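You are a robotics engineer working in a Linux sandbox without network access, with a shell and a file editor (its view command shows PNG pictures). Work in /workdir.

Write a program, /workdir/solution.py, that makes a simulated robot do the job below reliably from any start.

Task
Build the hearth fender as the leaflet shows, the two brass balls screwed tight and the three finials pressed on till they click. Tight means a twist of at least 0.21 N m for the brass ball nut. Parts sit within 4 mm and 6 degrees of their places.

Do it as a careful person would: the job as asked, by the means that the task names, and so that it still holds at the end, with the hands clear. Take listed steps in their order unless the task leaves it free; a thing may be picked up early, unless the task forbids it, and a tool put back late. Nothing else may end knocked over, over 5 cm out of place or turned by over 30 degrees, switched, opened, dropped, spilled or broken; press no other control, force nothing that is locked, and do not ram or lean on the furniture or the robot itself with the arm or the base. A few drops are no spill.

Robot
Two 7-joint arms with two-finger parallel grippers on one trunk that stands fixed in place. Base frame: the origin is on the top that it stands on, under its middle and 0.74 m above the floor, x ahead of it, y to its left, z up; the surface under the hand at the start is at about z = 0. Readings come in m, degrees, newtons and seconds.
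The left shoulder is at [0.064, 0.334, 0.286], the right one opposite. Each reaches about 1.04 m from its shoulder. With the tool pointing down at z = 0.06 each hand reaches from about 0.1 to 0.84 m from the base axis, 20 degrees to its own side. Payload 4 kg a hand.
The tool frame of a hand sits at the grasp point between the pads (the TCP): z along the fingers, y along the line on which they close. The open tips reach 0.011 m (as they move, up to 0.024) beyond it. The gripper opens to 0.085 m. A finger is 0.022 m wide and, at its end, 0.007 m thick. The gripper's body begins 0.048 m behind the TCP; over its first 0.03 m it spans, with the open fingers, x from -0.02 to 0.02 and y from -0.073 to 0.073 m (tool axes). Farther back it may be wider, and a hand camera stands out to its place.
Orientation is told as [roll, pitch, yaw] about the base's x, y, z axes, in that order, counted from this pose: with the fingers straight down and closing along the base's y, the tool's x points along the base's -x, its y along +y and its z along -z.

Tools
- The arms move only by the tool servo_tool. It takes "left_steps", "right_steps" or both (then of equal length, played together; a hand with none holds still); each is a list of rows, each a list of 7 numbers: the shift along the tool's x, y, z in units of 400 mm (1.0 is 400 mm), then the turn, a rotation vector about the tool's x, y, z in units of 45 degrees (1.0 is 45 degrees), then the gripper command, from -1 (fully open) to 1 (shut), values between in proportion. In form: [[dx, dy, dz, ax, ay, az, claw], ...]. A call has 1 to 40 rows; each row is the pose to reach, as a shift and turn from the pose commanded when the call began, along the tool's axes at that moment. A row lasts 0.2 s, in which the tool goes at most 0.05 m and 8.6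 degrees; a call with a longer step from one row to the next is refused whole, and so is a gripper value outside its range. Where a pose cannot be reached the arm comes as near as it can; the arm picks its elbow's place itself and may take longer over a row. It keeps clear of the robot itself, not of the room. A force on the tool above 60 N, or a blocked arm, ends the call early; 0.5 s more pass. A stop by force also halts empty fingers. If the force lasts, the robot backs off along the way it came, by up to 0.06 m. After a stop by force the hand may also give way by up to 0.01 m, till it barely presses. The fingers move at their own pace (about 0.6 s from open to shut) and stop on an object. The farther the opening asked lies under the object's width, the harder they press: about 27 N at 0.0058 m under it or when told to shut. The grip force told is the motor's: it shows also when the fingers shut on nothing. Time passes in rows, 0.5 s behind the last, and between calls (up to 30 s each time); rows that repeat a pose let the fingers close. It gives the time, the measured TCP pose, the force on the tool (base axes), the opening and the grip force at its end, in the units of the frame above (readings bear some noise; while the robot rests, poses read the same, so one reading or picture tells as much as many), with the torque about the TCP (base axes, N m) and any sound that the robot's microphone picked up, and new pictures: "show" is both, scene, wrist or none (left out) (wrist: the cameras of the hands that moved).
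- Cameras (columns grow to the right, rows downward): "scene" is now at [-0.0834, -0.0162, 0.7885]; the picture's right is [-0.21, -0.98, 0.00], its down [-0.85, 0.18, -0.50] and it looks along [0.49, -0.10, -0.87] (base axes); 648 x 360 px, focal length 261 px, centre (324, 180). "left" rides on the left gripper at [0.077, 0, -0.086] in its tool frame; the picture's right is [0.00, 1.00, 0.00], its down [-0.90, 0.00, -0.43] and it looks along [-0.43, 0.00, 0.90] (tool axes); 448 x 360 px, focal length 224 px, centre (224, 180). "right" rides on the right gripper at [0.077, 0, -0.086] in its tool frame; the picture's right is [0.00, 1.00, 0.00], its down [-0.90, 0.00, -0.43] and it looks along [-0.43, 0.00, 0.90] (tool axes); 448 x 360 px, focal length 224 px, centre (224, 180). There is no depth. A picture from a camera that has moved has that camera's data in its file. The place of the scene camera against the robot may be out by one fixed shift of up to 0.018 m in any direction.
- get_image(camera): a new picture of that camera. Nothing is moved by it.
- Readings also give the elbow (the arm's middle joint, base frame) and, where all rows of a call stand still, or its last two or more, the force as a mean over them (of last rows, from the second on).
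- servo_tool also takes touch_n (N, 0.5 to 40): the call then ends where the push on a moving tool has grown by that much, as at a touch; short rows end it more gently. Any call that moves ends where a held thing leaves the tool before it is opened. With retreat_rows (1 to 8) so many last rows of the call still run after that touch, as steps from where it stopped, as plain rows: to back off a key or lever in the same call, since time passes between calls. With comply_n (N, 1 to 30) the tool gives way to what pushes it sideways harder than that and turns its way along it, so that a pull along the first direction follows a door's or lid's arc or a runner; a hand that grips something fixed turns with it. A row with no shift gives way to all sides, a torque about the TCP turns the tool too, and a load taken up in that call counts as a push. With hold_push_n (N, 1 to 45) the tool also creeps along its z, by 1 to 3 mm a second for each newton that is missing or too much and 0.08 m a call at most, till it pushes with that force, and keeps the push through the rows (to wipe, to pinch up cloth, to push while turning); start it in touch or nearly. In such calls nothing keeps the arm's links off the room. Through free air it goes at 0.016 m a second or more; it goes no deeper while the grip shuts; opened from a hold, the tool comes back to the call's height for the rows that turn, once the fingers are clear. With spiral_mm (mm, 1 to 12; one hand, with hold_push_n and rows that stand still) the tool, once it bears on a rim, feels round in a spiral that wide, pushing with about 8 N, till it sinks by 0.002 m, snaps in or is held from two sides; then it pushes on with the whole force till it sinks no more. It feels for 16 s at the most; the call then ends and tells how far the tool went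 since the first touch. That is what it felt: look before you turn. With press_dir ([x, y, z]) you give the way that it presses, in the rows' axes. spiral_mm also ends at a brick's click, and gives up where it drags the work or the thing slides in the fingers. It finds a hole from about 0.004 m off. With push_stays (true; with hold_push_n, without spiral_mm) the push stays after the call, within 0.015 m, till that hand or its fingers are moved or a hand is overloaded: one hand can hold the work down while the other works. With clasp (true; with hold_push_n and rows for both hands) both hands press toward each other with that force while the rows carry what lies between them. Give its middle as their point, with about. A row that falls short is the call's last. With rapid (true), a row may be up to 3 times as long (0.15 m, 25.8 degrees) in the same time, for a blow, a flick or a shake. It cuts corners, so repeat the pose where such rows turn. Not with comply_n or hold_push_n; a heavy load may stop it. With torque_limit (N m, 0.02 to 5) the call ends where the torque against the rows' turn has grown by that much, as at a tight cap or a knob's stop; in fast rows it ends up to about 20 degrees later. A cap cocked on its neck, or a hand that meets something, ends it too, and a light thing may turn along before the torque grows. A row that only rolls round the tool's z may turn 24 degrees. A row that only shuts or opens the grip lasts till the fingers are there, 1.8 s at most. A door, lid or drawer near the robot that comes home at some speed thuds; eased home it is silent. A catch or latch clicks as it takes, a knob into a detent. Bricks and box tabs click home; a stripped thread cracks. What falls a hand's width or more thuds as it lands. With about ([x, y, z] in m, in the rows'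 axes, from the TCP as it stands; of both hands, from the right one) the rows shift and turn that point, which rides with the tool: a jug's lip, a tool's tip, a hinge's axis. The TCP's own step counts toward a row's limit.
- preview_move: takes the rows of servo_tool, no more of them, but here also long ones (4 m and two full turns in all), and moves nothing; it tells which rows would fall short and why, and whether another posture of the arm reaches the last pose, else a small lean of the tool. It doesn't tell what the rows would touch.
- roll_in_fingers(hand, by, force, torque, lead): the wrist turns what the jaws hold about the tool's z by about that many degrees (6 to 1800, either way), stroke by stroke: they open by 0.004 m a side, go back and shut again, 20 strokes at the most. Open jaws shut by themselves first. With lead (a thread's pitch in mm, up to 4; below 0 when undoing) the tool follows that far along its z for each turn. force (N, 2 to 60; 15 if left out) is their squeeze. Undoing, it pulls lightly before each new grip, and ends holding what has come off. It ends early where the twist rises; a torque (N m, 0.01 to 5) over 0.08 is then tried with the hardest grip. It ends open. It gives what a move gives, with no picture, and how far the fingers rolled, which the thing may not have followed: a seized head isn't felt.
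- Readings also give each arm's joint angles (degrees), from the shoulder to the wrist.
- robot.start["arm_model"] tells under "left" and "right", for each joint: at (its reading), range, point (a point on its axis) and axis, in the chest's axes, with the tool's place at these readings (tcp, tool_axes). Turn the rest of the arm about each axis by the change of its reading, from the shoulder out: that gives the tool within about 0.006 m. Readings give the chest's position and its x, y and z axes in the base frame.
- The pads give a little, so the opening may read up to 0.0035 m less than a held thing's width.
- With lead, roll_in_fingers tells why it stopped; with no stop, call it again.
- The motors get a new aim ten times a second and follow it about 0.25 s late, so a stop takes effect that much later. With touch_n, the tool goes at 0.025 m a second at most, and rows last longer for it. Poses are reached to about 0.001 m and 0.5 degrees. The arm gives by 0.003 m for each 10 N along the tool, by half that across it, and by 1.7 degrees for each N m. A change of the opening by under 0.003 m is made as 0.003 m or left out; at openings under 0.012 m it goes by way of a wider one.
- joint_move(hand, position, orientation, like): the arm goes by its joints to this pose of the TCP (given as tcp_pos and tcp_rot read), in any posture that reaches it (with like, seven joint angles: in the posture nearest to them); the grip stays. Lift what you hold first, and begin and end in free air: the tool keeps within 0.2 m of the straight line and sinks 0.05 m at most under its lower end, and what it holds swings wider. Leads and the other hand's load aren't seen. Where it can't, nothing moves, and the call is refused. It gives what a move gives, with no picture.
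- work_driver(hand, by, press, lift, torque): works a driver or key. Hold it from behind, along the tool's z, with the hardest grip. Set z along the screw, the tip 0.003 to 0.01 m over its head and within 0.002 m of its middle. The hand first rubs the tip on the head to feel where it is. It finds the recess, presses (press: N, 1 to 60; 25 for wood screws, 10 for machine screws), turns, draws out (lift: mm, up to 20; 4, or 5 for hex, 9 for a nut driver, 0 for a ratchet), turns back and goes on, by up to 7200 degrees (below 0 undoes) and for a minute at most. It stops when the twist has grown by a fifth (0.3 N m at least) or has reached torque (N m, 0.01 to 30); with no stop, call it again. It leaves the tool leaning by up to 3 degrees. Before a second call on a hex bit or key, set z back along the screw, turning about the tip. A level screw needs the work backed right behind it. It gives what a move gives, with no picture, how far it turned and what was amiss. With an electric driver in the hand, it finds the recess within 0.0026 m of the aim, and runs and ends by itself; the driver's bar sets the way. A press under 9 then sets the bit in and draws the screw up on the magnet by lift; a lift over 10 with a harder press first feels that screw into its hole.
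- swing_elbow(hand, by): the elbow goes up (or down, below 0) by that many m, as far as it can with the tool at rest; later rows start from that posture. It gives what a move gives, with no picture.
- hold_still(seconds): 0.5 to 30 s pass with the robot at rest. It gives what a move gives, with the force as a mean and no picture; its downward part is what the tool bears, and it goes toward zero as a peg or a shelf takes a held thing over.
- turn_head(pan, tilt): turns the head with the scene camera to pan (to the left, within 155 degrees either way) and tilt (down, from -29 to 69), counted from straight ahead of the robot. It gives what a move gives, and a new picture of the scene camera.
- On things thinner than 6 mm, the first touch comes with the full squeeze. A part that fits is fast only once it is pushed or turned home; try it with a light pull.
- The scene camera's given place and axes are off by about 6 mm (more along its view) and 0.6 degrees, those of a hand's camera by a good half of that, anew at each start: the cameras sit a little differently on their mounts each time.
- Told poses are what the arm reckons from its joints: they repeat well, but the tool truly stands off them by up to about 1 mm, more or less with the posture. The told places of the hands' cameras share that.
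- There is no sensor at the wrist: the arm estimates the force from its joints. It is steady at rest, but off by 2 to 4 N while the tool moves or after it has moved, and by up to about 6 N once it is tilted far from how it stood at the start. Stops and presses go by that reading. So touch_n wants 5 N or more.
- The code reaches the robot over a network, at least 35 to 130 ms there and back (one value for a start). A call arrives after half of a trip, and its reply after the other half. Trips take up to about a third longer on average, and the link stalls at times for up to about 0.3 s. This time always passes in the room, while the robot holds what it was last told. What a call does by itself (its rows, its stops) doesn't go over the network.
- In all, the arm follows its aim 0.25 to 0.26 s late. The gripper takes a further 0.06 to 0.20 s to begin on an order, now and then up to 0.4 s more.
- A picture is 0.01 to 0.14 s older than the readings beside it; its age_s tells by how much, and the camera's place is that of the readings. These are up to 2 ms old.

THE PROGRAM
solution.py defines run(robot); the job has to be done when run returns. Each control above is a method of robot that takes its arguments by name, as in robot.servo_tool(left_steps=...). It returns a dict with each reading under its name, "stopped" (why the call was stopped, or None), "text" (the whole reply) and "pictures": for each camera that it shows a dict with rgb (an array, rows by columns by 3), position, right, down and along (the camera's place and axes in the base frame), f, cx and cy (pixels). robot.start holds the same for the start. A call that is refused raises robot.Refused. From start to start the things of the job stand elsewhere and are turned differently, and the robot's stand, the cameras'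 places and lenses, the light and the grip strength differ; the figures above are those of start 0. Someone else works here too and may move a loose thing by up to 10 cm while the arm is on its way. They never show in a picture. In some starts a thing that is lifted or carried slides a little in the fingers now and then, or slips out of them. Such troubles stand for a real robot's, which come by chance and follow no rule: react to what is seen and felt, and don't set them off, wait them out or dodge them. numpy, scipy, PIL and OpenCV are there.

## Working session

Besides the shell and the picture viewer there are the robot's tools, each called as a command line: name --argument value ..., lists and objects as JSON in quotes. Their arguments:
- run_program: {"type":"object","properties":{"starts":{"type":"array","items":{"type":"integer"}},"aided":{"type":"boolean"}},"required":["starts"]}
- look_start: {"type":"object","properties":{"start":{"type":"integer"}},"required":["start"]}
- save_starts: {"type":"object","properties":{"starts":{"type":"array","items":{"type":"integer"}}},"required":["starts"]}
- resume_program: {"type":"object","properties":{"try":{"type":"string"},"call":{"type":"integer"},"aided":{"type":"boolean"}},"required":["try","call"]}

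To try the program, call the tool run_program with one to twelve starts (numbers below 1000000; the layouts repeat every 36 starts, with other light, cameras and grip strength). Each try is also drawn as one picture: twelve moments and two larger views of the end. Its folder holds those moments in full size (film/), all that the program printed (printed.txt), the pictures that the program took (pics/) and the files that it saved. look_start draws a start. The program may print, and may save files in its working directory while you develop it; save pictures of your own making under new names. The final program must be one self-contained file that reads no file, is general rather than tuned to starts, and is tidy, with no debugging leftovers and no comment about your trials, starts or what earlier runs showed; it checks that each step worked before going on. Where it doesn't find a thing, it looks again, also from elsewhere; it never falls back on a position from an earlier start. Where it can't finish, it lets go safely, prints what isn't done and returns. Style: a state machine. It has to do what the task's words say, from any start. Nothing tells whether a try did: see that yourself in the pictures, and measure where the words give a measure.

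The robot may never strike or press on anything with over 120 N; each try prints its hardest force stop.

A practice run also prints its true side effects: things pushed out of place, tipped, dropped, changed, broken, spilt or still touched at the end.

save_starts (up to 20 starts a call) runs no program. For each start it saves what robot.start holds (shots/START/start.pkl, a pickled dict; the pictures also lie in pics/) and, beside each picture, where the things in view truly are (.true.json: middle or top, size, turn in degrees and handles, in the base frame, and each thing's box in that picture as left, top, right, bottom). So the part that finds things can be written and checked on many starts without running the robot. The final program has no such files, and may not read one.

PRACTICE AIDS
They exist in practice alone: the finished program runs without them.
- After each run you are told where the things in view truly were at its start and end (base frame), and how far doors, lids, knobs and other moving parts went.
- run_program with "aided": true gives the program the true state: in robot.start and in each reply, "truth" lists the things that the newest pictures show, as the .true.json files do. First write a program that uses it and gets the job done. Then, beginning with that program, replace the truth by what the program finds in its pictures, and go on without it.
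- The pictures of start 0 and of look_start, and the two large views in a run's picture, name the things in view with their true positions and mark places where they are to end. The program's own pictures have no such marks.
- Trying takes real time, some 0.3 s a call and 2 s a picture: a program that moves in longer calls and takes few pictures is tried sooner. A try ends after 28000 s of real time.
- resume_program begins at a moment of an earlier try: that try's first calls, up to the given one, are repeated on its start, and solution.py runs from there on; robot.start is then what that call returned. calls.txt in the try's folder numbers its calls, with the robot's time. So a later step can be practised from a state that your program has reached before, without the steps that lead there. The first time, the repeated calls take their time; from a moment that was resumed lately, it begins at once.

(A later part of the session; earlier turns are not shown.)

```bash
cd /workdir && cat /tmp/w/nut2.py; cat dev/truth.py dev/recs.py dev/rec.py
```

```text
from nut1 import *
def extents(nut,picture,others):
    centre=carry(nut.pose,(0,0,BALL_MIDDLE)); frame=aimed(centre-picture.eye,picture.pose[:3,0],centre)
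    steps=np.arange(-80,81)*0.35*MM; grid=np.stack(np.meshgrid(steps,steps,0),-1)[:,:,0]
    uv=picture.project(carry(frame,grid)); usable=lookup(telling(nut,picture,others),uv)
    blobs=ndimage.label(ndimage.binary_fill_holes(lookup(picture.tones['brass'],uv)*usable>0.5))[0]
    blob=blobs==blobs[80,80]
    if not blobs[80,80] or usable[ndimage.binary_dilation(blob,iterations=3)].min()<0.5: return None
    return frame,(grid[blob]@WAYS.T).max(0)
WAYS=np.array([heading(a) for a in range(0,360,10)])
def misfits(shape,turns,views,nut,others):
    corners=carry(turns,shape.vertices-BALL_MIDDLE*EZ); basis=np.column_stack([np.ones(36),WAYS[:,:2]]); P=np.eye(36)-basis@np.linalg.pinv(basis); tot=0; n=0
    for p in views:
        e=extents(nut,p,others)
        if e is None: continue
        frame,ext=e; local=corners@frame[:3,:3]; local=local/(1+local[...,2:]/np.linalg.norm(frame[:3,3]-p.eye))
        tot=tot+((((local@WAYS.T).max(1)-ext)@P/MM)**2).mean(1); n+=1
    return np.sqrt(tot/n),n
if __name__=='__main__':
  shape=NUT if len(sys.argv)<2 else Shape('n','brass',[lathe(eval(sys.argv[1]))])
  turns=np.array([np.eye(4)]+[turn(EZ,yaw)@turn(EY,tilt) for tilt in range(60,181,10) for yaw in range(0,360,10)]); ims=[]
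  for run,xyz,views,others in load():
    t0=time.time(); nut=Thing(NUT,shift(*xyz[:2])); adjust([nut],views,ON_BENCH,7*MM,others); nut.pose=shift(z=-2*MM)@nut.pose
    m,n=misfits(shape,turns,views,nut,others); k=m[1:].argmin()+1; far=angle(turns[:,:3,2],turns[k,:3,2])>35; far[0]=0
    print(run,[p.n for p in views],'dips',[round(90-angle(p.eye-xyz,EZ)) for p in views],n,'%.1fs'%(time.time()-t0),'upright %.2f best %.2f'%(m[0],m[k]),turns[k,:3,2].round(2),'tilt %.0f'%angle(turns[k,:3,2],EZ),'rival %.2f'%m[far].min())
from core import *
SH={s.name:s for s in (BASE,POST,TWISTED,KNUCKLED,CHANNEL,BRASS,RING,NUT,FINIAL,RACK,RING_BLOCK)}
def thing_of(t):
    n=t['name']; c=np.array(t['centre'],float); yaw=t['yaw']; tilt=t['tilt']
    if n=='fender leaflet':
        p=shift(c[0],c[1],0)@turn(EZ,yaw)@shift(y=-0.0965); return Thing(LEAFLET,p)
    if n not in SH:
        s=np.array(t['size'])/2/MM
        return Thing(Shape(n,None,[box((-s[0],s[0]),(-s[1],s[1]),(-s[2],s[2]))]),shift(*c)@turn(EZ,yaw))
    sh=SH[n]; R=turn(EZ,yaw)
    if sh is RING: R=R@turn(EX,90) if t['foot_top_z'][1]>0.03 else R
    elif sh is FINIAL and tilt>30: R=turn(EZ,yaw+180)@turn(EY,tilt)
    elif sh in BARS and tilt>30: R=turn(EZ,yaw-90)@turn(EY,tilt)
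    return Thing(sh,shift(*c)@R@shift(*-sh.middle))
import sys; sys.path[:0]=['/workdir/dev']
import pickle,glob,gzip
from core import *
def rundir(run): return sorted(glob.glob('/workdir/runs/%s*'%run))[0]
def calls(run):
    f=open(rundir(run)+'/rec.pkl','rb'); yield (0,'start',{},pickle.load(f)); n=0
    while True:
        try: c,k,r=pickle.load(f)
        except Exception: return
        n+=1; yield n,c,k,r
def tool_of(r,side):
    return pose(Rotation.from_euler("xyz",r[side+"_tcp_rot"],degrees=True).as_matrix()@TOOL_DOWN,r[side+"_tcp_pos"])
from mont import mont
from truth import thing_of,SH
SH['leaflet']=LEAFLET
class L0:
    def __init__(s,r): s.reply=r
class Run:
    """Recorded pictures of a run, rebuilt with the present code."""
    def __init__(s,run,upto=10**9):
        s.dir=rundir(run); s.raw={}; s.heads=[]; s.cams={k:Camera() for k in('left','right','scene')}; s.truth={}; s.replies={}; s.first=None
        for n,c,k,r in calls(run):
            if n>upto: break
            if isinstance(r,str): continue
            if n==0: s.link=L0(r); s.arms={k:Arm(s.link,k) for k in('left','right')}; s.arms['left'].other,s.arms['right'].other=s.arms['right'],s.arms['left']; last=r; s.first=r.get('truth')
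            if 'left_tcp_pos' in r: last={a:b for a,b in r.items() if a!='pictures'}
            if c=='turn_head': s.heads.append((last,r['pictures']['scene']))
            if c=='get_image': s.raw[n]=(k['camera'],last,r['pictures'][k['camera']]); s.truth[n]=r.get('truth')
        s.snaps=sorted(glob.glob(s.dir+'/snap*'))
    def head_pics(s):
        P=[]
        for reply,data in s.heads[:2]:
            s.link.reply=reply; p=Picture(data,s.cams['scene'],[Thing(MAST,np.eye(4))]+[x for a in s.arms.values() for x in a.body(a.q)]); p.camera.learn(p); P.append(p)
        return P
    def bench(s): return Bench(s.head_pics())
    def snap(s,k=0): return pickle.load(gzip.open(s.snaps[k]))
    def calibrated(s):
        for k,(e,c) in s.snap()['cams'].items(): s.cams[k].error=e
        return s
    def pic(s,n,learn=False):
        side,reply,data=s.raw[n]; s.link.reply=reply; a=s.arms[side]
        p=Picture(data,s.cams[side],a.in_own_picture()+a.other.body(a.other.q)+[Thing(MAST,np.eye(4))],s.bench); p.n=n; p.side=side
        if learn: p.camera.learn(p)
        return p
    def survey_pics(s):
        n0=s.snap()['n'] if s.snaps else 10**9
        P=[s.pic(n) for n in s.raw if n<=n0]
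        for p in P:
            if p.eye[2]>0.42: p.camera.learn(p)
        return P
    def true_things(s,upto=None):
        n0=upto or (s.snap()['n'] if s.snaps else 10**9); out={}
        for tr in [s.first]+[s.truth[n] for n in s.raw if n<=n0]:
            for t in tr or (): out[t['name'],tuple(np.round(t['centre'],2))]=t
        return list(out.values())
def overlay(p,things,sc=2,box=None,others=None,gamma=0.7):
    im=np.uint8(255*(p.rgb/255)**gamma); im=cv2.resize(im,None,fx=sc,fy=sc,interpolation=cv2.INTER_CUBIC)
    for t in things:
        o=Outline(t,p,Obstacles([x for x in (others or things) if x is not t]))
        for (u,v),k in zip((p.project(carry(t.pose,o.points))+0.5)*sc-0.5,o.outer):
            cv2.circle(im,(int(u*4),int(v*4)),2,(255,0,0) if k else (0,255,0),-1,shift=2)
    if box is not None:
        c=(p.project(np.array(box[0]))+.5)*sc; im=cv2.getRectSubPix(im,(box[1],box[2]),(float(round(c[0])),float(round(c[1]))))
    return im
def tone_image(p):
    t=p.tones; return np.uint8((np.dstack([t['wood']+t['brass'],t['brass']+0.35*t['bench'],t['iron']]).clip(0,1)*255)*(0.3+0.7*p.clear*(0.5+0.5*p.over_bench))[...,None])
"""Development wrapper: records every call, logs states and fits, saves overlays."""
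import pickle,time,os,sys,traceback,gzip,json
import numpy as np, cv2
def wrap(G,robot,**opt):
    log=open('log.txt','w'); rec=open('rec.pkl','wb'); n=[0]; t0=time.time()
    def L(*a): print(*a,file=log,flush=True)
    def r3(v,k=4): return np.round(np.asarray(v,float),k).tolist()
    pickle.dump(robot.start,rec)
    Link=G['Link']; ask=Link.ask; state={}
    def ask2(self,control,**k):
        n[0]+=1
        try: r=ask(self,control,**k)
        except self.refused as e:
            L('  #%d'%n[0],control,'REFUSED',str(e)[:200]); pickle.dump((control,k,str(e)),rec); raise
        pickle.dump((control,k,dict(r)),rec); rec.flush()
        if r.get('truth'): state['truth']=r['truth']
        side=k.get('hand') or k.get('camera') or ('left' if 'left_steps' in k else 'right')
        ex=' / '.join(l for l in r['text'].split('\n') if not l.startswith(('left','right','time','chest','head','picture')))
        ex=ex.replace('the force on the tool changed by as much as was asked','TOUCH').replace("; the commanded pose now lies on the row's line, as far along as the tool got",'')[:200]
        if control=='get_image': L('  #%d pic'%n[0],side)
        elif side+'_tcp_pos' in r and control!='turn_head':
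            L('  #%d'%n[0],control[:5],side[0],'t%.0f'%r['time'],r[side+'_tcp_pos'],r[side+'_tcp_rot'],'F',r[side+'_contact_force'],'g',r[side+'_finger_gap'],{a:b for a,b in k.items() if a in('touch_n','hold_push_n','spiral_mm')} or '',ex)
        elif 'fall short' in r['text']: L('  #%d'%n[0],control,ex)
        return r
    Link.ask=ask2
    Pic=G['Picture']; init=Pic.__init__
    def init2(self,*a,**k): init(self,*a,**k); self.n=n[0]
    Pic.__init__=init2
    os.makedirs('ov',exist_ok=True); cv2.setNumThreads(1); G['print']=lambda *a:L('PRINT',*a)
    import tempfile,functools
    def spill(a):
        m=np.memmap(tempfile.TemporaryFile(dir='/tmp'),a.dtype,'w+',shape=a.shape); m[:]=a; return np.asarray(m)
    def spill_all(d):
        m=spill(np.stack(list(d.values()))); return dict(zip(d,m))
    for nm,how in(('colour',spill),('tones',spill_all)):
        prop=functools.cached_property(lambda self,f=getattr(Pic,nm).func,how=how:how(f(self))); prop.__set_name__(Pic,nm); setattr(Pic,nm,prop)
    def overlay(tag,p,things,others):
        im=cv2.resize(np.uint8(255*(p.rgb/255)**0.7),None,fx=2,fy=2,interpolation=cv2.INTER_CUBIC)
        for t in things:
            o=G['Outline'](t,p,G['Obstacles']([x for x in (*things,*others) if x is not t]))
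            for (u,v),k in zip((p.project(G['carry'](t.pose,o.points))+0.5)*2-0.5,o.outer):
                cv2.circle(im,(int(u*4),int(v*4)),2,(255,0,0) if k else (0,255,0),-1,shift=2)
        cv2.imwrite('ov/%04d_%s.jpg'%(p.n,tag),im[:,:,::-1])
    def terr(t):
        c=[np.array(x['centre']) for x in state.get('truth',[]) if t.shape.name in x['name']]
        return '' if not c else 'err '+str(r3(min((t.middle-x for x in c),key=np.linalg.norm)*1000,1))
    def desc(t): return '%s %s z%s %.2f'%(t.shape.name,r3(t.middle,3),r3(t.pose[:3,2],2),t.score)
    def delta(a,b): d=G['inverse'](a)@b; return '%s %s'%(r3(d[:3,3]*1000,1),r3(np.degrees(G['rotvec'](d[:3,:3])),1))
    Job,Sight,Scene=G['Job'],G['Sight'],G['Scene']
    def snapshot(job,name):
        s=job.scene
        if s and s.things:
            pickle.dump(dict(n=n[0],name=name,things=[(t.shape.name,t.pose,t.score) for t in s.things],slots=[s.things.index(x.part) if x.part else None for x in s.slots],
                clutter=np.float32(s.clutter.points),bench=(s.bench.axes,s.bench.low,s.bench.high,len(s.bench.walls)),cams={a.side:(a.camera.error,a.camera.bench_colour()) for a in job.arms},out=[a.side for a in job.sight.out]),gzip.open('snap_%04d.pkl'%n[0],'wb',1))
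    for name in 'begin survey choose approach grip lift bring put_aside align insert withdraw screw unscrew click set_down release verify recover look_again'.split():
        def make(name,f):
            def g(self):
                L('==',name,'cpu %.0f real %.0f'%(time.process_time(),time.time()-t0))
                state['job']=self
                if time.time()-t0>opt.get('limit',2400) or state.get('setbacks',0)>opt.get('setbacks',8): raise TimeoutError('dev limit')
                if name=='choose':
                    snapshot(self,name)
                    if opt.get('stop') and opt['stop'](self): return None
                if name=='approach': planned=self.move.part.pose
                looked=bool(self.suspects)
                try: r=f(self)
                except G['Setback'] as e: L('!! SETBACK',e); state['setbacks']=state.get('setbacks',0)+1; raise
                finally:
                    if name=='approach' and 'pic' in state:
                        t=self.move.part; p=state.pop('pic'); overlay('pre',p,[t],self.scene.things)
                        L('  pre',desc(t),'support',r3(G['support']([t],p,self.scene.things),2),'like',r3(G['likeness'](t,[p],self.scene.things),2),'moved',delta(planned,t.pose),terr(t),r3(list(G['kind_evidence'](t,[p],self.scene.without(t,*self.scene.of(G['RACK']))).values()),2) if t.shape in G['BARS'] else '')
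                if (name=='survey' or name=='look_again' and looked) and self.scene:
                    for t in self.scene.without(*self.scene.mounted): L('   ',desc(t))
                    L('    clutter',len(self.scene.clutter.points),'cams',[delta(np.eye(4),a.camera.error) for a in self.arms])
                if name=='choose' and r==self.approach:
                    m=self.move; L('  move',desc(m.part),m.arm.side,'to',('slot %d'%self.scene.slots.index(m.slot)) if m.slot else r3(m.goal[:3,3],3),'cost %.1f'%m.cost,'grip',r3(m.grip[:3,3],3),'lean %.0f'%G['angle'](m.pick.poses[1][:3,2],[0,0,-1]),'open',m.pick.opening)
                    state.pop('pic',None)
                if name=='bring' and self.put: L('  put lean %.0f cost %.1f'%(G['angle'](self.put.poses[1][:3,2],[0,0,-1]),self.put.cost))
                if name in('insert','click','screw') and self.move.arm.load: L('  height %.1f'%(self.height()*1000))
                return r
            return g
        if hasattr(Job,name): setattr(Job,name,make(name,getattr(Job,name)))
    def patch(cls,name):
        def deco(g):
            f=getattr(cls,name); setattr(cls,name,lambda self,*a,**k:g(f,self,*a,**k))
        return deco
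    @patch(Sight,'picture')
    def _(f,self,*a,**k): state['pic']=p=f(self,*a,**k); return p
    def true_off(arm):
        h=arm.held; c=[x for x in state.get('truth',[]) if h.shape.name in x['name']]
        if not c: return None,None
        x=min(c,key=lambda x:np.linalg.norm(h.middle-x['centre']))
        if np.linalg.norm(h.middle-x['centre'])>0.06: return None,None
        return arm.tool[:3,:3].T@(x['centre']-h.middle),x
    def note(arm,tag):
        e,x=true_off(arm)
        if e is not None: L('  TRUE',tag,arm.load.shape.name,'in tool',r3(e*1000,1),'tilt',x['tilt'],'believed %.0f'%G['angle'](arm.held.pose[:3,2],[0,0,1]),'gap',arm.gap)
        return e
    def keep(kind,arm,p,**more):
        s=state['job'].scene
        pickle.dump(dict(kind=kind,n=p.n,side=arm.side,tool=arm.tool,gap=arm.gap,load=arm.load and (arm.load.shape.name,arm.load.pose),truth=state.get('truth'),
            things=[(t.shape.name,t.pose) for t in s.things],slots=[s.things.index(x.part) if x.part else None for x in s.slots],q=[a.q for a in state['job'].arms],
            error=arm.camera.error,colour=arm.camera.bench_colour(),**more),cases); cases.flush()
    cases=open('cases.pkl','wb')
    @patch(Sight,'fit_load')
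    def _(f,self,arm,p):
        keep('load',arm,p); e=note(arm,'side')
        if opt.get('true_load') and e is not None and np.hypot(e[0],e[2])>0.004:
            L('  AID: load corrected'); sh=arm.load.shape; mid=G['carry'](arm.load.pose,sh.middle); ax=arm.load.pose[:3,2]
            across=np.cross([0,1,0],ax); lever=mid@ax
            if sh in G['BARS'] and abs(lever)>0.02: arm.load.pose=G['shift'](*ax*(e@ax))@G['turn']([0,1,0],np.degrees(e@across/lever))@arm.load.pose
            else: arm.load.pose=G['shift'](e[0],0,e[2])@arm.load.pose
        a=arm.load.pose; s=f(self,arm,p); h=arm.held; overlay('load',p,[h],self.scene.things)
        L('  load','mid',r3((G['carry'](arm.load.pose,h.shape.middle)-G['carry'](a,h.shape.middle))*1000,1),'rot',r3(np.degrees(G['rotvec'](arm.load.pose[:3,:3]@a[:3,:3].T)),1),terr(h)); return s
    if opt.get('true_load'):
        for nm in('lift','release','screw','click'):
            def make2(nm,f):
                def g(self):
                    arm=self.move.arm; keep('before '+nm,arm,self.sight.picture(arm)); note(arm,'before '+nm); r=f(self)
                    if nm=='lift': keep('lifted',arm,self.sight.picture(arm)); note(arm,'lifted')
                    return r
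                return g
            setattr(Job,nm,make2(nm,getattr(Job,nm)))
    @patch(Sight,'watch_fender')
    def _(f,self,arm,p,guides):
        keep('fender',arm,p); note(arm,'over'); a=self.scene.base.pose; s=f(self,arm,p,guides); others=self.scene.without(*guides)+[arm.held]; overlay('fender',p,guides+[arm.held],others)
        L('  fender',s,r3(G['support'](guides,p,others),2),delta(a,self.scene.base.pose),terr(self.scene.base)); return s
    @patch(Scene,'sits')
    def _(f,self,slot,pics):
        s=f(self,slot,pics); overlay('sits',pics[-1],[slot.part],self.things); keep('sits',state['job'].arms[0],pics[0],pics=[p.n for p in pics],slot=self.slots.index(slot),errors=[a.camera.error for a in state['job'].arms],colours=[a.camera.bench_colour() for a in state['job'].arms])
        L('  sits',self.slots.index(slot),s,r3(G['likeness'](slot.part,pics,self.things),2),terr(slot.part)); return s
    try: Job(robot).run()
    except TimeoutError: L('DEV LIMIT'); print('dev limit')
    except Exception:
        L(traceback.format_exc()); print(traceback.format_exc()[-400:])
    import resource
    s=state['job'].scene; print('placed',sum(x.part is not None for x in s.slots) if s else 0,'setbacks',state.get('setbacks',0),end=' ')
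    print('cpu %.0f real %.0f calls %d mem %d'%(time.process_time(),time.time()-t0,n[0],resource.getrusage(0).ru_maxrss/1024))
```

```bash
cd /workdir && cat src/c2_fitting.py src/d_scene.py
```

```text
# ----------------------------------------------------------------------------- fitting shapes to pictures

def freedom(x, y, z, roll, pitch, yaw):
    """How far a pose may be off along and about three axes, given in mm and degrees."""
    return np.append(np.array([x, y, z]) * MM, np.radians([roll, pitch, yaw]))


ON_BENCH, ANY_WAY = freedom(20, 20, 0.02, 0.02, 0.02, 20), freedom(20, 20, 15, 15, 15, 20)
IN_HOLE, CAMERA_PLAY = freedom(2, 2, 0.3, 1, 1, 1), freedom(4, 4, 4, 0.5, 0.5, 0.5)
BLUR, SHAPE_ERROR = 0.4, 0.3 * MM      # by so many pixels and so much an outline may be off on all sides


def within(polygon, uv):
    """Which places lie in a convex polygon."""
    sides = np.roll(polygon, -1, 0) - polygon
    offsets = uv[:, None] - polygon
    turns = sides[:, 0] * offsets[..., 1] - sides[:, 1] * offsets[..., 0]
    return (turns >= 0).all(1) | (turns <= 0).all(1)


class Outline:
    """Points on the edges of a thing that a picture should show, with their outward normals in it."""

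    def __init__(self, thing, picture, screens, most=350):
        self.thing, self.picture = thing, picture
        shape, ends, inward, owner, on_hull = thing.shape, [], [], [], []
        openings = []

        def add(points, pairs, sign, index, hull):
            for pair in pairs:
                ends.append(points[list(pair)])
                inward.append((*points.mean(0), sign))
                owner.append(index)
                on_hull.append(hull)

        for index, solid in enumerate(shape.solids):
            points = carry(thing.pose, solid.vertices)
            if picture.local(points)[:, 2].min() > 0.015:
                hull = cv2.convexHull(np.float32(picture.project(points)), returnPoints=False).ravel()
                pairs = list(zip(hull, np.roll(hull, -1)))
                add(points, pairs, 1, index, True)
                taken = {frozenset(pair) for pair in pairs}
                add(points, [pair for pair in solid.creases if frozenset(pair) not in taken], 1, -1, False)
        for solid in shape.holes + shape.pits:
            rims = sorted((carry(thing.pose, face) for face in solid.faces),
                          key=lambda rim: np.linalg.norm(rim.mean(0) - picture.eye))
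            if picture.local(np.vstack(rims))[:, 2].min() > 0.015:
                pairs = [(k - 1, k) for k in range(len(rims[0]))]
                add(rims[0], pairs, -1, 0, solid in shape.holes)
                if solid in shape.holes:
                    add(rims[1], pairs, -1, -2, True)
                    openings.append([picture.project(rim) for rim in rims])
        self.points, self.normals, self.outer = np.zeros((0, 3)), np.zeros((0, 2)), np.zeros(0, bool)
        if ends:
            self.sample(np.array(ends), np.array(inward), np.array(owner), np.array(on_hull), openings, screens, most)

    def sample(self, ends, inward, owner, on_hull, openings, screens, most):
        picture, thing = self.picture, self.thing
        uv, depth = picture.project(ends), picture.local(ends)[..., 2]
        lengths = np.linalg.norm(uv[:, 1] - uv[:, 0], axis=1) + 1e-9
        total = np.cumsum(lengths)
        marks = np.arange(0.3, total[-1], max(1.5, total[-1] / (4 * most)))
        edge = np.searchsorted(total, marks)
        share = (1 - (total[edge] - marks) / lengths[edge])[:, None]
        place = uv[edge, 0] + share * (uv[edge, 1] - uv[edge, 0])
        share = share * depth[edge, :1] / (share * depth[edge, :1] + (1 - share) * depth[edge, 1:])
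        points = ends[edge, 0] + share * (ends[edge, 1] - ends[edge, 0])
        normals = unit((uv[edge, 1] - uv[edge, 0])[:, ::-1] * (1, -1))
        away = np.sum(normals * (place - picture.project(inward[edge, :3])), 1)
        normals *= (np.where(away < 0, -1, 1) * inward[edge, 3])[:, None]
        owner, beyond = owner[edge], place + 1.3 * normals
        through = np.zeros(len(place), bool)
        for near, far in openings:
            through |= within(near, beyond) & within(far, beyond)
        outer = on_hull[edge] & ((lookup(picture.silhouette([thing]), beyond + 0.5 * normals) < 0.5) | through)
        own = Obstacles([thing]).hides(picture.eye, points)
        own[owner.clip(0, None), np.arange(len(owner))] &= owner == -1
        joint = np.array([s.round for s in thing.shape.solids])[owner.clip(0, None)] & (inward[edge, 3] > 0)
        keep = outer | ~(own.any(0) | (owner == -2) | joint)
        wanted = max(1, (keep & outer).sum())
        keep &= picture.shows(place)
        keep[keep] = ~screens.hides(picture.eye, points[keep], MM).any(0)
        self.in_sight = (keep & outer).sum() / wanted
        keep = np.flatnonzero(keep)[::1 + int(keep.sum() / (1.5 * most))]
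        self.points, self.normals, self.outer = carry(inverse(thing.pose), points[keep]), normals[keep], outer[keep]
        self.rims = (owner[keep, None] == np.unique(owner[keep])) & self.outer[:, None]

    def profiles(self, offsets):
        """Along each normal: how strong an edge is there, and whether it parts the thing's tone from another."""
        picture = self.picture
        uv = picture.project(carry(self.thing.pose, self.points))[:, None] + offsets[:, None] * self.normals[:, None]
        step = 0.75 * self.normals[:, None]
        before, after = lookup(picture.colour, uv - step), lookup(picture.colour, uv + step)
        light = (before + after)[..., 0].mean(1, keepdims=True) / 2 + 12
        strength = np.linalg.norm((after - before) * (1, 2, 4), axis=-1) / light * picture.shows(uv)
        inner, outer = (lookup(picture.tones[self.thing.shape.tone], uv + k * step) for k in (-2, 2))
        if self.thing.shape.tone == "iron":
            inner = np.maximum(inner, 0.6 * ramp((after - before)[..., 0] / light, 0.12, 0.3))
        return strength, inner, outer

    def match(self, window):
        """For each point how far along its normal the best edge lies, and that edge's weight."""
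        offsets = np.linspace(-2, 2, 17 + 8 * int(window / 3)) * window
        strength, inner, outer = self.profiles(offsets)
        kind = np.where(self.outer[:, None], 0.3 + 0.7 * inner * (1 - outer), 0.3)
        peak = (strength[:, 1:-1] >= strength[:, :-2]) & (strength[:, 1:-1] >= strength[:, 2:])
        worth = (kind * strength / (strength + 0.15))[:, 1:-1] * peak
        best = (worth * np.exp(-0.5 * (offsets[1:-1] / window) ** 2)).argmax(1)
        rows = np.arange(len(best))
        left, middle, right = (strength[rows, best + k] for k in range(3))
        fine = np.clip(0.5 * (right - left) / (2 * middle - left - right + 1e-9), -0.5, 0.5)
        return offsets[best + 1] + fine * (offsets[1] - offsets[0]), worth[rows, best] ** 1.5

    def slopes(self, frame):
        """How the points move along their normals when the thing shifts and turns in this frame."""
        picture, points = self.picture, carry(self.thing.pose, self.points)
        local = picture.local(points)
        sideways = np.sum(self.normals * local[:, :2], 1) / local[:, 2]
        push = np.column_stack([self.normals, -sideways]) * picture.focal / local[:, 2:]
        push = push @ picture.pose[:3, :3].T @ frame[:3, :3]
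        return np.hstack([push, np.cross(carry(inverse(frame), points), push)])


def nudge(step):
    return pose(Rotation.from_rotvec(step[3:]).as_matrix(), step[:3])


def unspun(at, like):
    """The pose of a round part, turned about its own axis to be as near as can be to another pose."""
    return aimed(at[:3, 2], like[:3, 0] + np.cross(np.cross(like[:3, 2], at[:3, 2]), like[:3, 0]), at[:3, 3])


def adjust(things, pictures, play, slop, others=(), frame=None, cameras=()):
    """Move some things as one body, and the given cameras, till the edges in the pictures agree.

    play is the freedom in the frame; slop is how far off the edges are looked for.
    """
    frame = shift(*np.mean([t.middle for t in things], 0)) if frame is None else frame
    starts, errors = [t.pose for t in things], [c.error for c in cameras]
    screens = [Obstacles([o for o in (*things, *others) if o is not t]) for t in things]
    spread_ = np.concatenate([play] + [CAMERA_PLAY] * len(cameras))
    state, normal = np.zeros(len(spread_)), np.diag(spread_ ** -2.0)
    for stage in (1, 0.5, 0.25, 0):
        outlines = [Outline(t, p, s) for p in pictures for t, s in zip(things, screens)]
        for _ in range(3):
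            normal, gradient = np.diag(spread_ ** -2.0), -state / spread_ ** 2
            for outline in (o for o in outlines if len(o.points)):
                picture = outline.picture
                scale = picture.focal / np.linalg.norm(outline.thing.middle - picture.eye)
                window = max(1.1, stage * slop * scale)
                miss, weight = outline.match(window)
                weight = weight / (1 + (miss / (0.6 * window)) ** 2) / (0.5 + 0.2 * window) ** 2
                slopes = np.hstack([outline.slopes(frame @ shift(*state[:3]))]
                                   + [-outline.slopes(picture.pose) * (c is picture.camera) for c in cameras])
                # Each solid may look a little fatter or thinner than it is; that tells nothing of its distance.
                rims = outline.rims * weight[:, None]
                pulls = slopes.T @ rims / (rims.sum(0) + (BLUR ** 2 + (SHAPE_ERROR * scale) ** 2) ** -1)
                normal += slopes.T @ (weight[:, None] * slopes) - pulls @ rims.T @ slopes
                gradient += slopes.T @ (weight * miss) - pulls @ rims.T @ miss
            state = state + np.linalg.solve(normal, gradient)
            for thing, start in zip(things, starts):
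                thing.pose = frame @ nudge(state[:6]) @ inverse(frame) @ start
            for k, (camera, error) in enumerate(zip(cameras, errors)):
                camera.error = error @ nudge(state[6 * k + 6:6 * k + 12])
            for picture in pictures:
                picture.develop()
    if len(things) == 1 and things[0].shape in ROUND:
        things[0].pose = unspun(things[0].pose, starts[0])


def agreement(thing, pictures, others=()):
    """The share of a thing's outline that the pictures bear out, and how many whole outlines they hold."""
    others = [o for o in others if o is not thing]
    screens, good, seen = Obstacles(others), 0.0, 0.0
    for picture in pictures:
        outline = Outline(thing, picture, screens)
        if outline.outer.sum() < 6:
            continue
        points = carry(thing.pose, outline.points)
        scale = max(1.0, 0.8 * MM * picture.focal / np.linalg.norm(thing.middle - picture.eye))
        strength, inner, outer = outline.profiles(np.linspace(-1, 1, 5) * scale)
        beyond = picture.project(points) + 2 * scale * outline.normals
        alike = [o for o in others if o.shape.tone == thing.shape.tone]
        blind = (lookup(picture.silhouette(alike, 1), beyond) > 0.5) | ~picture.shows(beyond)
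        if thing.shape.tone == "iron":
            blind |= lookup(picture.over_bench, beyond) < 0.5
        parted = ramp((inner - outer).max(1), 0.15, 0.55)
        edged = ramp(strength.max(1), 0.08, 0.2) * inner.max(1)
        weight = np.where(blind, 0.2, 1) * outline.outer * outline.in_sight / outline.outer.sum()
        good += np.sum(weight * np.where(blind, edged, parted))
        seen += weight.sum()
    return good / (seen + 0.02), seen


def support(things, picture, others=()):
    """How well edges in a picture lie under the things' edges, from 0 to 1."""
    outlines = [Outline(t, picture, Obstacles([o for o in (*things, *others) if o is not t])) for t in things]
    matches = [outline.match(1.1) for outline in outlines if len(outline.points)]
    worth = np.concatenate([np.zeros(0)] + [ramp(weight, 0, 0.08) / (1 + miss ** 2) for miss, weight in matches])
    return worth.sum() / (len(worth) + 10)


def telling(thing, picture, others):
    """The pixels whose tone tells whether the thing is there."""
    alike = picture.silhouette([o for o in others if o.shape.tone == thing.shape.tone], 2)
    before = picture.silhouette([o for o in others if o.top > thing.top], 1)
    return picture.clear * (1 - alike) * (1 - before) * (picture.over_bench if thing.shape.tone == "iron" else 1)


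def gain(thing, pictures, others):
    """By how many pixels the thing's tone outweighs all others in its silhouette."""
    return sum(np.vdot(2 * p.tones[thing.shape.tone] - 1, p.silhouette([thing]) * telling(thing, p, others))
               for p in pictures)


def pixel_sums(thing, picture, others):
    """Sums of the thing's tone and of pixels, within its silhouette and in a band around it."""
    tone, usable, body = picture.tones[thing.shape.tone], telling(thing, picture, others), picture.silhouette([thing])
    width = int(9 * MM * picture.focal / np.linalg.norm(thing.middle - picture.eye))
    inner, band = grown(body, -1) * usable, (grown(body, 2 + width) - grown(body, 1)) * usable
    return np.array([np.vdot(tone, inner), inner.sum(), np.vdot(tone, band), band.sum()])


def likeness(thing, pictures, others=()):
    """How far the thing's tone fills its silhouette and keeps out of its surroundings."""
    others = [o for o in others if o is not thing]
    filled, inner, spilt, band = sum(pixel_sums(thing, p, others) for p in pictures) + np.array([0, 10, 0, 10])
    return filled / inner, spilt / band
# ----------------------------------------------------------------------------- the fender and the scene

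PIN_TOP = SOCKET_FLOOR + BAR_LENGTH
CHANNEL_SEAT, BRASS_SEAT = SOCKET_FLOOR + COLLAR, SOCKET_FLOOR + SHOULDER


class Slot:
    """The place of one part in the fender."""

    def __init__(self, step, shape, x, z, lowest=0.0):
        self.step, self.shape, self.part = step, shape, None
        self.at = shift(x * MM, 0, z) @ turn(EX, 90 * (shape is RING))
        self.entry = (BASE_TOP if shape in BARS else PIN_TOP) - z + lowest     # over its seat, it meets the fender here
        self.rise = PIN_TOP - z + lowest + 0.03                                # and is well clear of all of it here


def fender_slots():
    """The steps of the leaflet."""
    top = BRASS_SEAT + RAIL_THICKNESS
    return ([Slot(2, POST, x, SOCKET_FLOOR) for x in (-120, 120)]
            + [Slot(3, KNUCKLED if x == 0 else TWISTED, x, SOCKET_FLOOR) for x in (0, -60, 60)]
            + [Slot(4, CHANNEL, 0, CHANNEL_SEAT)]
            + [Slot(5, RING, x, CHANNEL_SEAT + RAIL_THICKNESS + RING_RADIUS, RING_RADIUS) for x in (-30, 30, -90, 90)]
            + [Slot(6, BRASS, 0, BRASS_SEAT)]
            + [Slot(7, NUT, x, top) for x in (-120, 120)]
            + [Slot(8, FINIAL, x, top) for x in (0, -60, 60)])


class Scene:
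    """What is known to be where. A part in the fingers is not among its things."""

    def __init__(self, bench):
        self.bench, self.things, self.clutter = bench, [], Clutter()
        self.slots, self.phantoms = fender_slots(), []

    def of(self, *shapes):
        return [thing for thing in self.things if thing.shape in shapes]

    def without(self, *things):
        return [thing for thing in self.things if thing not in things]

    @property
    def base(self):
        return self.of(BASE)[0]

    @property
    def mounted(self):
        return [slot.part for slot in self.slots if slot.part]

    def loose(self, *shapes):
        return [thing for thing in self.of(*(shapes or PARTS)) if thing not in self.mounted]

    def missing(self, shape):
        return {**FIXTURES, **PARTS}[shape] - len(self.of(shape))

    def seat(self, slot):
        return self.base.pose @ slot.at

    def put_fender(self, at):
        """Set the base flat on the bench at this pose, with all that is built on it."""
        self.base.pose = aimed(EZ, at[:3, 0], at[:3, 3] * (1, 1, 0))
        for slot in self.slots:
            if slot.part:
                slot.part.pose = self.seat(slot)

    def mount(self, slot, part):
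        slot.part, part.pose = part, self.seat(slot)
        self.things.append(part)

    def doubt(self, thing):
        """Another job's hardware lies beyond the bar block; the bench's edge or a close look may speak against a thing."""
        doubt = 0.4 * sum(p.shape is thing.shape and np.linalg.norm(p.middle - thing.middle) < 0.012
                          for p in self.phantoms)
        doubt += 0.3 * (not self.bench.contains(thing.middle, 0.04))
        if thing.shape in ROUND and self.of(RACK):
            way = (self.of(RACK)[0].middle - self.base.middle) * (1, 1, 0)
            doubt += 0.25 * ((thing.middle - self.base.middle) @ way > way @ way)
        return doubt

    def search(self, shapes, pictures, low=(-0.15, -0.95), high=(1.15, 0.9)):
        """Add what the pictures show of the missing things of these shapes."""
        for shape in shapes:
            if self.missing(shape):
                field = Field(shape.tone, pictures, self.things, self.bench, low, high)
                self.things += discover(shape, self.missing(shape), field, pictures, self.things, self.doubt)

    def read_rack(self, pictures):
        """Tell anew which bars stand in the block, if the pictures show that."""
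        for rack in self.of(RACK):
            views = side_views(rack, pictures)
            if views:
                self.things = [thing for thing in self.things if not self.stands_in_rack(thing)]
                self.things += bars_in_rack(rack, {kind: self.missing(kind) for kind in BARS}, views, self.things)

    def stands_in_rack(self, thing):
        return thing.shape in BARS and thing.pose[2, 2] > 0.95 and any(
            rack.shape.distance(carry(inverse(rack.pose), thing.pose[None, :3, 3]))[0] < 0 for rack in self.of(RACK))

    def in_doubt(self, part):
        """Whether a part is poorly seen, lies on something or lies among unknown things."""
        if self.stands_in_rack(part):
            return False
        spheres = part.shape.spheres
        crowded = self.clutter.clearance(carry(part.pose[None], spheres[:, :3]), spheres[:, 3])[0] < 0.02
        return crowded or part.score < (0.6 if part.shape in RAILS else 0.85) or nearest_rest(part)[1] > MM

    def sits(self, slot, pictures):
        """Whether the pictures show a slot's part in its place."""
        trial, others = Thing(slot.shape, self.seat(slot)), self.without(slot.part)
        adjust([trial], pictures, freedom(2, 2, 2, 3, 3, 4 if slot.shape is RING else 1), 2.5 * MM, others)
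        return (np.linalg.norm(trial.middle - slot.part.middle) < 4.5 * MM
                and angle(trial.pose[:3, 2], slot.part.pose[:3, 2]) < 6
                and likeness(trial, pictures, others)[0] > 0.5 and kind_of(trial, pictures, others) is slot.shape)

    def review(self, pictures):
        """Fit the known things anew where the pictures show them well, and forget those that are gone."""
        standing = [thing for thing in self.things if self.stands_in_rack(thing)]
        for thing in self.without(self.base, *self.mounted, *standing):
            views, before = best_views(thing, pictures, 4), thing.pose
            if agreement(thing, views, self.things)[1] < 1.2:
                continue
            riders = standing if thing.shape is RACK else []
            if examine(thing, views, self.things) < (SURE if thing.shape in PARTS else SURE / 2):
                self.things = self.without(thing, *riders)
                self.phantoms += [thing] * (thing.shape in PARTS)
            for bar in riders:
                bar.pose = thing.pose @ inverse(before) @ bar.pose
```

```bash
cd /workdir && cat src/g_sight.py; cat /tmp/w/nut1.py; grep -h STUDY runs/017_start72/log.txt | cut -c1-200
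```

```text
# ----------------------------------------------------------------------------- looking

SKYLINE = Thing(Shape("all that may stand on the bench", None, [box((-1000, 1500), (-1500, 1500), (0, 265))]), np.eye(4))
SURVEY_HEIGHT, NEAR = 0.44, 0.25


class Sight:
    """Takes the cameras where they are needed, and keeps the scene up to date by their pictures."""

    def __init__(self, link, arms):
        self.link, self.arms, self.scene = link, arms, None
        self.out, self.sweeps, self.calibrated = set(arms), 0, False

    def room(self, arm, high, other_posture=None):
        """An arm that is above all things and is to end there stays above them; any other minds each of them."""
        above = Room(arm, [SKYLINE], self.scene, other_posture)
        is_above = min(above.around(group, [arm.tool])[0] for group in arm.spheres()) > 0
        if high and (is_above or not (self.scene and self.scene.things)):
            return above
        return Room(arm, self.scene.things, self.scene, other_posture)

    def park(self, arm):
        if arm in self.out:
            if not arm.travel([arm.parked], self.room(arm, True, arm.other.q)):
                raise Setback(f"the {arm.side} arm finds no way up")
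            self.out.discard(arm)

    def go(self, arm, postures, high=False):
        """Move one arm, with the other one parked. Tells whether there was a way."""
        self.park(arm.other)
        self.out.add(arm)
        return arm.travel(postures, self.room(arm, high))

    def picture(self, arm):
        data = self.link.ask("get_image", camera=arm.side)["pictures"][arm.side]
        robot = arm.in_own_picture() + arm.other.body(arm.other.q) + [Thing(MAST, np.eye(4))]
        return Picture(data, arm.camera, robot, self.scene.bench)

    def find_bench(self):
        camera, pictures = Camera(), []
        robot = [Thing(MAST, np.eye(4))] + [part for arm in self.arms for part in arm.body(arm.q)]
        for pan in (-35, 25):
            pictures.append(Picture(self.link.call("turn_head", pan=pan, tilt=58)["pictures"]["scene"], camera, robot))
            camera.learn(pictures[-1])
        self.scene = Scene(Bench(pictures))

    def views(self, arms, target, count, distance=NEAR, high=False, taken=(), across=None, dip=65):
        """Pictures of a point from different sides, or from above all things; the arm that is out goes first."""
        things, pictures = [SKYLINE] if high else self.scene.things, []
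        for _ in range(count):
            poses = [picture.pose for picture in (*taken, *pictures)]
            options = [(cost + 2 * (arm not in self.out), k, arm, q) for arm in arms for k, (cost, q) in enumerate(
                viewpoints(arm, Room(arm, things, self.scene), target, distance, poses, high, across, dip))]
            for _, _, arm, q in sorted(options, key=lambda option: option[0])[:6]:
                arm.set_fingers(FULL_GAP)
                if self.go(arm, [q], high):
                    pictures.append(self.picture(arm))
                    break
        return pictures

    def sweep(self):
        """Pictures of all of the bench that is in reach; each sweep takes them from other places."""
        bench, pictures = self.scene.bench, []
        offset = 0.618 * self.sweeps % 1
        rows = np.linspace(bench.low[1] + 0.2, bench.high[1] - 0.2, 3) + 0.1 * ((offset + 0.5) % 1 - 0.5)
        columns = np.arange(bench.low[0] + 0.15 - 0.12 * offset, bench.high[0] - 0.05, 0.25)
        points = [np.array([u, v]) @ bench.axes for k, u in enumerate(columns) for v in rows[::(-1) ** k]]
        points = [p for p in points if p[0] > -0.02 and np.hypot(p[0] - 0.1, p[1] * 1.15) < 0.93]
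        self.sweeps += 1
        for arm in sorted(self.arms, key=lambda arm: arm not in self.out):
            for point in (p for p in points if (p[1] > 0) == (arm.side == "left")):
                for picture in self.views([arm], point, 1, SURVEY_HEIGHT, high=True):
                    arm.camera.learn(picture)
                    pictures.append(picture)
        return pictures

    def calibrate(self, pictures, near):
        """Learn how the hands' cameras sit, from views of the base."""
        base, chosen = self.scene.base, []
        for arm in sorted(self.arms, key=lambda arm: arm not in self.out):
            views = best_views(base, [p for p in pictures if p.camera is arm.camera], 4)
            views = [p for p in views if p.shows(p.project(carry(base.pose, BASE.vertices))).mean() > 0.7]
            fresh = (self.views([arm], base.middle, 4) if near
                     else self.views([arm], base.middle, 2 - len(views), SURVEY_HEIGHT, True, views))
            for picture in fresh:
                arm.camera.learn(picture)
            pictures += fresh
            chosen += views + fresh
        adjust([base], chosen, ON_BENCH, (5 if near else 12) * MM, self.scene.without(base),
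               cameras=[arm.camera for arm in self.arms])
        for picture in pictures:
            picture.develop()
        self.scene.put_fender(base.pose)
        self.calibrated = near

    def look_at_rack(self, pictures):
        """Add views across the block while a bar is still to be set, and see which bars stand in it."""
        scene = self.scene
        for rack in scene.of(RACK) if scene.loose(*BARS) or any(map(scene.missing, BARS)) else ():
            pictures += self.views(self.arms, rack.middle + 0.08 * EZ, 2, 0.33, high=True, across=rack.pose[:3, 1])
            scene.read_rack(pictures)

    def survey(self):
        """Look over the whole bench, and closer at all that is in doubt."""
        scene, pictures = self.scene, self.sweep()
        if scene.of(BASE):
            self.find_fender(pictures)
            scene.review(pictures)
        else:
            scene.search([BASE], pictures)
            if not scene.of(BASE):
                return
            self.calibrate(pictures, near=False)
        scene.search(FIXTURES, pictures)
        if scene.of(LEAFLET):
            scene.bench.keep_wall_behind(max(scene.of(LEAFLET), key=lambda leaflet: leaflet.score))
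        self.look_at_rack(pictures)
        if not self.calibrated:
            if self.sweeps < 2 and not (scene.of(LEAFLET) and scene.loose(*BARS)):
                return      # the hands go no lower till the tall things are known
            scene.clutter = Clutter(pictures, scene.things)
            self.calibrate(pictures, near=True)
            scene.review(pictures)
            scene.read_rack(pictures)
        scene.search([*FIXTURES, *PARTS], pictures)
        scene.clutter = Clutter(pictures, scene.things)
        inspected = []
        for _ in range(3):
            fresh = [part for part in scene.loose() if part not in inspected and scene.in_doubt(part)]
            if inspected and not fresh:
                break
            for part in fresh:
                pictures += self.views(self.arms, part.middle, 3 if part.shape in BARS else 2)
            scene.review(pictures)
            scene.search(PARTS, pictures)
            inspected += fresh + [scene.base]
        scene.clutter = Clutter(pictures, scene.things)

    def look_around(self, place):
        """Bring the scene up to date around a place."""
        scene = self.scene
        place = place * (1, 1, 0)
        pictures = self.views(self.arms, place + 0.02 * EZ, 3, 0.33)
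        if pictures:
            self.find_fender(pictures)
            scene.review(pictures)
            scene.search([RACK, RING_BLOCK], pictures, place - 0.25, place + 0.25)
            if any(np.linalg.norm(rack.middle - place) < 0.22 for rack in scene.of(RACK)):
                self.look_at_rack(pictures)
            scene.search(PARTS, pictures, place - 0.25, place + 0.25)
            scene.clutter.carve(pictures)
            scene.clutter.leave_out(scene.things)

    def find_fender(self, pictures):
        """Follow the base if it has been moved."""
        scene = self.scene
        base, before = scene.base, scene.base.pose
        views = best_views(base, pictures, 4)
        if agreement(base, views, scene.things)[1] < 0.7:
            return
        if examine(base, views, scene.things) < SURE:
            others = scene.without(base, *scene.mounted)
            field = Field("iron", pictures, others, scene.bench, base.middle - 0.2, base.middle + 0.2)
            found = max([base] + discover(BASE, 1, field, pictures, others, scene.doubt), key=lambda t: t.score)
            base.pose = found.pose if found.score > SURE / 2 else before
        scene.put_fender(base.pose @ turn(EZ, 180 * (base.pose[:3, 0] @ before[:3, 0] < 0)))

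    def check_slot(self, slot):
        """Look at a slot from several sides, and give up its part if that does not sit in it."""
        scene, part = self.scene, slot.part
        pictures = self.views(self.arms, part.middle, 3)
        if pictures:
            self.find_fender(pictures)
        if not pictures or scene.sits(slot, pictures):
            return True
        slot.part, part.shape = None, kind_of(part, pictures, scene.without(part))
        if examine(part, pictures, scene.things) < SURE / 2:
            scene.things.remove(part)
        return False

    def step_aside(self, arm):
        """Shift the hand to where its camera sees the part in the fingers against the bare bench."""
        scene, load, room = self.scene, arm.load, Room(arm, self.scene.things, self.scene)
        alike = Obstacles([thing for thing in scene.things if thing.shape.tone == load.shape.tone])
        corners, options = carry(load.pose, scattered(load.shape.vertices, 30)), []
        for distance, azimuth in [(0, 0), *itertools.product((0.05, 0.1), range(0, 360, 45))]:
            tool = shift(*distance * heading(azimuth)) @ arm.tool
            eye = carry(tool, CAMERA_MOUNT[:3, 3])
            rays = carry(tool, corners) - eye
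            ground = eye + rays * eye[2] / np.maximum(-rays[:, 2:], 1e-3)
            blind = alike.hides(eye, ground, 0.012).any(0) | ~scene.bench.contains(ground)
            blind |= scene.clutter.clearance(ground[:, None], 0.0) < 0.015
            options.append((blind.mean() + 1.5 * distance, len(options), tool))
        for _, k, tool in sorted(options):
            way = line(arm.tool, tool, 0.02)
            q, reached = arm.chain.follow(arm.q[None], tool)
            if k == 0 or (room.around(np.vstack(arm.spheres()), way).min() > 0.01 and reached[0]
                          and arm.link_clearance(q, room)[0] > 0.012 and arm.can_glide(tool)):
                return k and arm.glide(tool, rest=1)

    def watch_load(self, arm):
        """Fit the pose of the part in the fingers, which may have slid."""
        self.step_aside(arm)
        self.fit_load(arm, self.picture(arm))

    def fit_load(self, arm, picture):
        held, tool = arm.held, arm.tool
        adjust([held], [picture], freedom(0.3, 0.6, 0.3, 0.4, 0.2, 0.5), 2 * MM, self.scene.things, tool)
        arm.load.pose = inverse(tool) @ held.pose

    def watch_fender(self, arm, picture, guides):
        """Fit the fender by the parts that guide the one in the fingers. Tells whether it is still there."""
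        scene = self.scene
        base, start, others = scene.base.pose, guides[0].pose, scene.without(*guides) + [arm.held]
        adjust(guides, [picture], freedom(3, 3, 0.3, 0.2, 0.2, 1.5), 3 * MM, others)
        scene.put_fender(guides[0].pose @ inverse(start) @ base if support(guides, picture, others) > 0.35 else base)
        filled, pixels = pixel_sums(scene.base, picture, scene.without(scene.base) + [arm.held])[:2]
        return pixels < 150 or filled > 0.55 * pixels
import os; os.environ['OPENBLAS_NUM_THREADS']='1'
import sys; sys.path[:0]=['/workdir/dev']
from recs import *
import time
def load():
    Rs={}
    for run,xyz,raw,things,cams in pickle.load(open('/tmp/w/nuts.pkl','rb')):
        if run not in Rs: Rs[run]=Run('016_start'+run,upto=12).calibrated()
        R=Rs[run]
        for k,(e,c) in cams.items(): R.cams[k].error=e; R.cams[k].bench_colour=lambda c=c:c
        for s,reply,data,n in raw: R.raw[n]=(s,reply,data)
        yield run,xyz,[R.pic(x[3]) for x in raw],[Thing(SH[a],p) for a,p in things]
def crop(p,t,xyz,tone=False,size=56,sc=3):
    k=0.25/np.linalg.norm(xyz-p.eye); c=p.project(xyz); s=sc/k
    M=np.array([[s,0,size*sc/2-s*c[0]],[0,s,size*sc/2-s*c[1]]])
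    im=cv2.warpAffine(np.uint8(255*p.tones['brass'])[...,None].repeat(3,2) if tone else np.uint8(255*(p.rgb/255)**0.7),M,(size*sc,)*2,flags=cv2.INTER_CUBIC)
    o=Outline(t,p,Obstacles([]))
    for (u,v),k in zip(p.project(carry(t.pose,o.points))@M[:,:2].T+M[:,2],o.outer): cv2.circle(im,(int(u*4),int(v*4)),3,(255,0,0) if k else (0,255,0),-1,shift=2)
    return im
if __name__=='__main__':
  ims=[]
  for run,xyz,views,others in load():
    t0=time.time(); nut=Thing(NUT,shift(*xyz[:2]))
    worth=[(2*p.tones['brass']-1)*telling(nut,p,others) for p in views]
    g=lambda t:sum(np.vdot(w,p.silhouette([t])) for p,w in zip(views,worth))
    adjust([nut],views,ON_BENCH,7*MM,others); c=nut.middle*(1,1,0)+15.3*MM*EZ
    trials=[Thing(NUT,shift(*c)@turn(EZ,yaw)@turn(EY,tilt)@shift(z=-BALL_MIDDLE)) for tilt in(70,100,130,160) for yaw in range(0,360,30)]
    trials.sort(key=lambda t:-g(t)); fits=[nut]
    for t in trials[:3]:
        adjust([t],views,freedom(20,20,1,20,20,20),7*MM,others,shift(*c)); fits.append(t)
    print(run,[p.n for p in views],'%.1fs'%(time.time()-t0))
    for t in fits: print('    z',t.pose[:3,2].round(2),'tilt %.0f'%angle(t.pose[:3,2],EZ),'gain %.0f judge %.2f support %.2f'%(g(t),judge(t,views,others),np.mean([support([t],p,others) for p in views])))
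    best=max(fits,key=g)
    for p in views: ims+=[crop(p,best,xyz),crop(p,best,xyz,True)]
  mont(ims,10,1,gamma=1,rot=False)
PRINT STUDY brass ball nut | [80, 82, 84] | [[-0.08703, -0.96714, -0.23887, 0.20006], [0.33076, -0.25423, 0.90883, -0.66251], [-0.93969, 9e-05, 0.34202, 0.00856], [0.0, 0.0, 0.0, 1.0]]
PRINT STUDY brass ball nut | [86, 88, 90] | [[-0.50909, 0.86071, -0.0, 0.39179], [-0.86071, -0.50909, 0.0, -0.55085], [0.0, 0.0, 1.0, -0.0], [0.0, 0.0, 0.0, 1.0]]
PRINT STUDY bud finial | [92, 94, 96] | [[0.00553, -0.97825, 0.20734, 0.18869], [0.01667, 0.2074, 0.97811, -0.55154], [-0.99985, -0.00196, 0.01745, 0.0117], [0.0, 0.0, 0.0, 1.0]]
PRINT STUDY bud finial | [99, 102, 106] | [[-0.01544, -0.43771, -0.89898, 0.13411], [0.00815, -0.89912, 0.43763, -0.16483], [-0.99985, -0.00056, 0.01745, 0.0117], [0.0, 0.0, 0.0, 1.0]]
PRINT STUDY bud finial | [108, 110, 112] | [[-0.01408, -0.68922, -0.72442, 0.3598], [0.01052, -0.72455, 0.68914, -0.48554], [-0.99985, 0.00208, 0.01745, 0.0117], [0.0, 0.0, 0.0, 1.0]]
```

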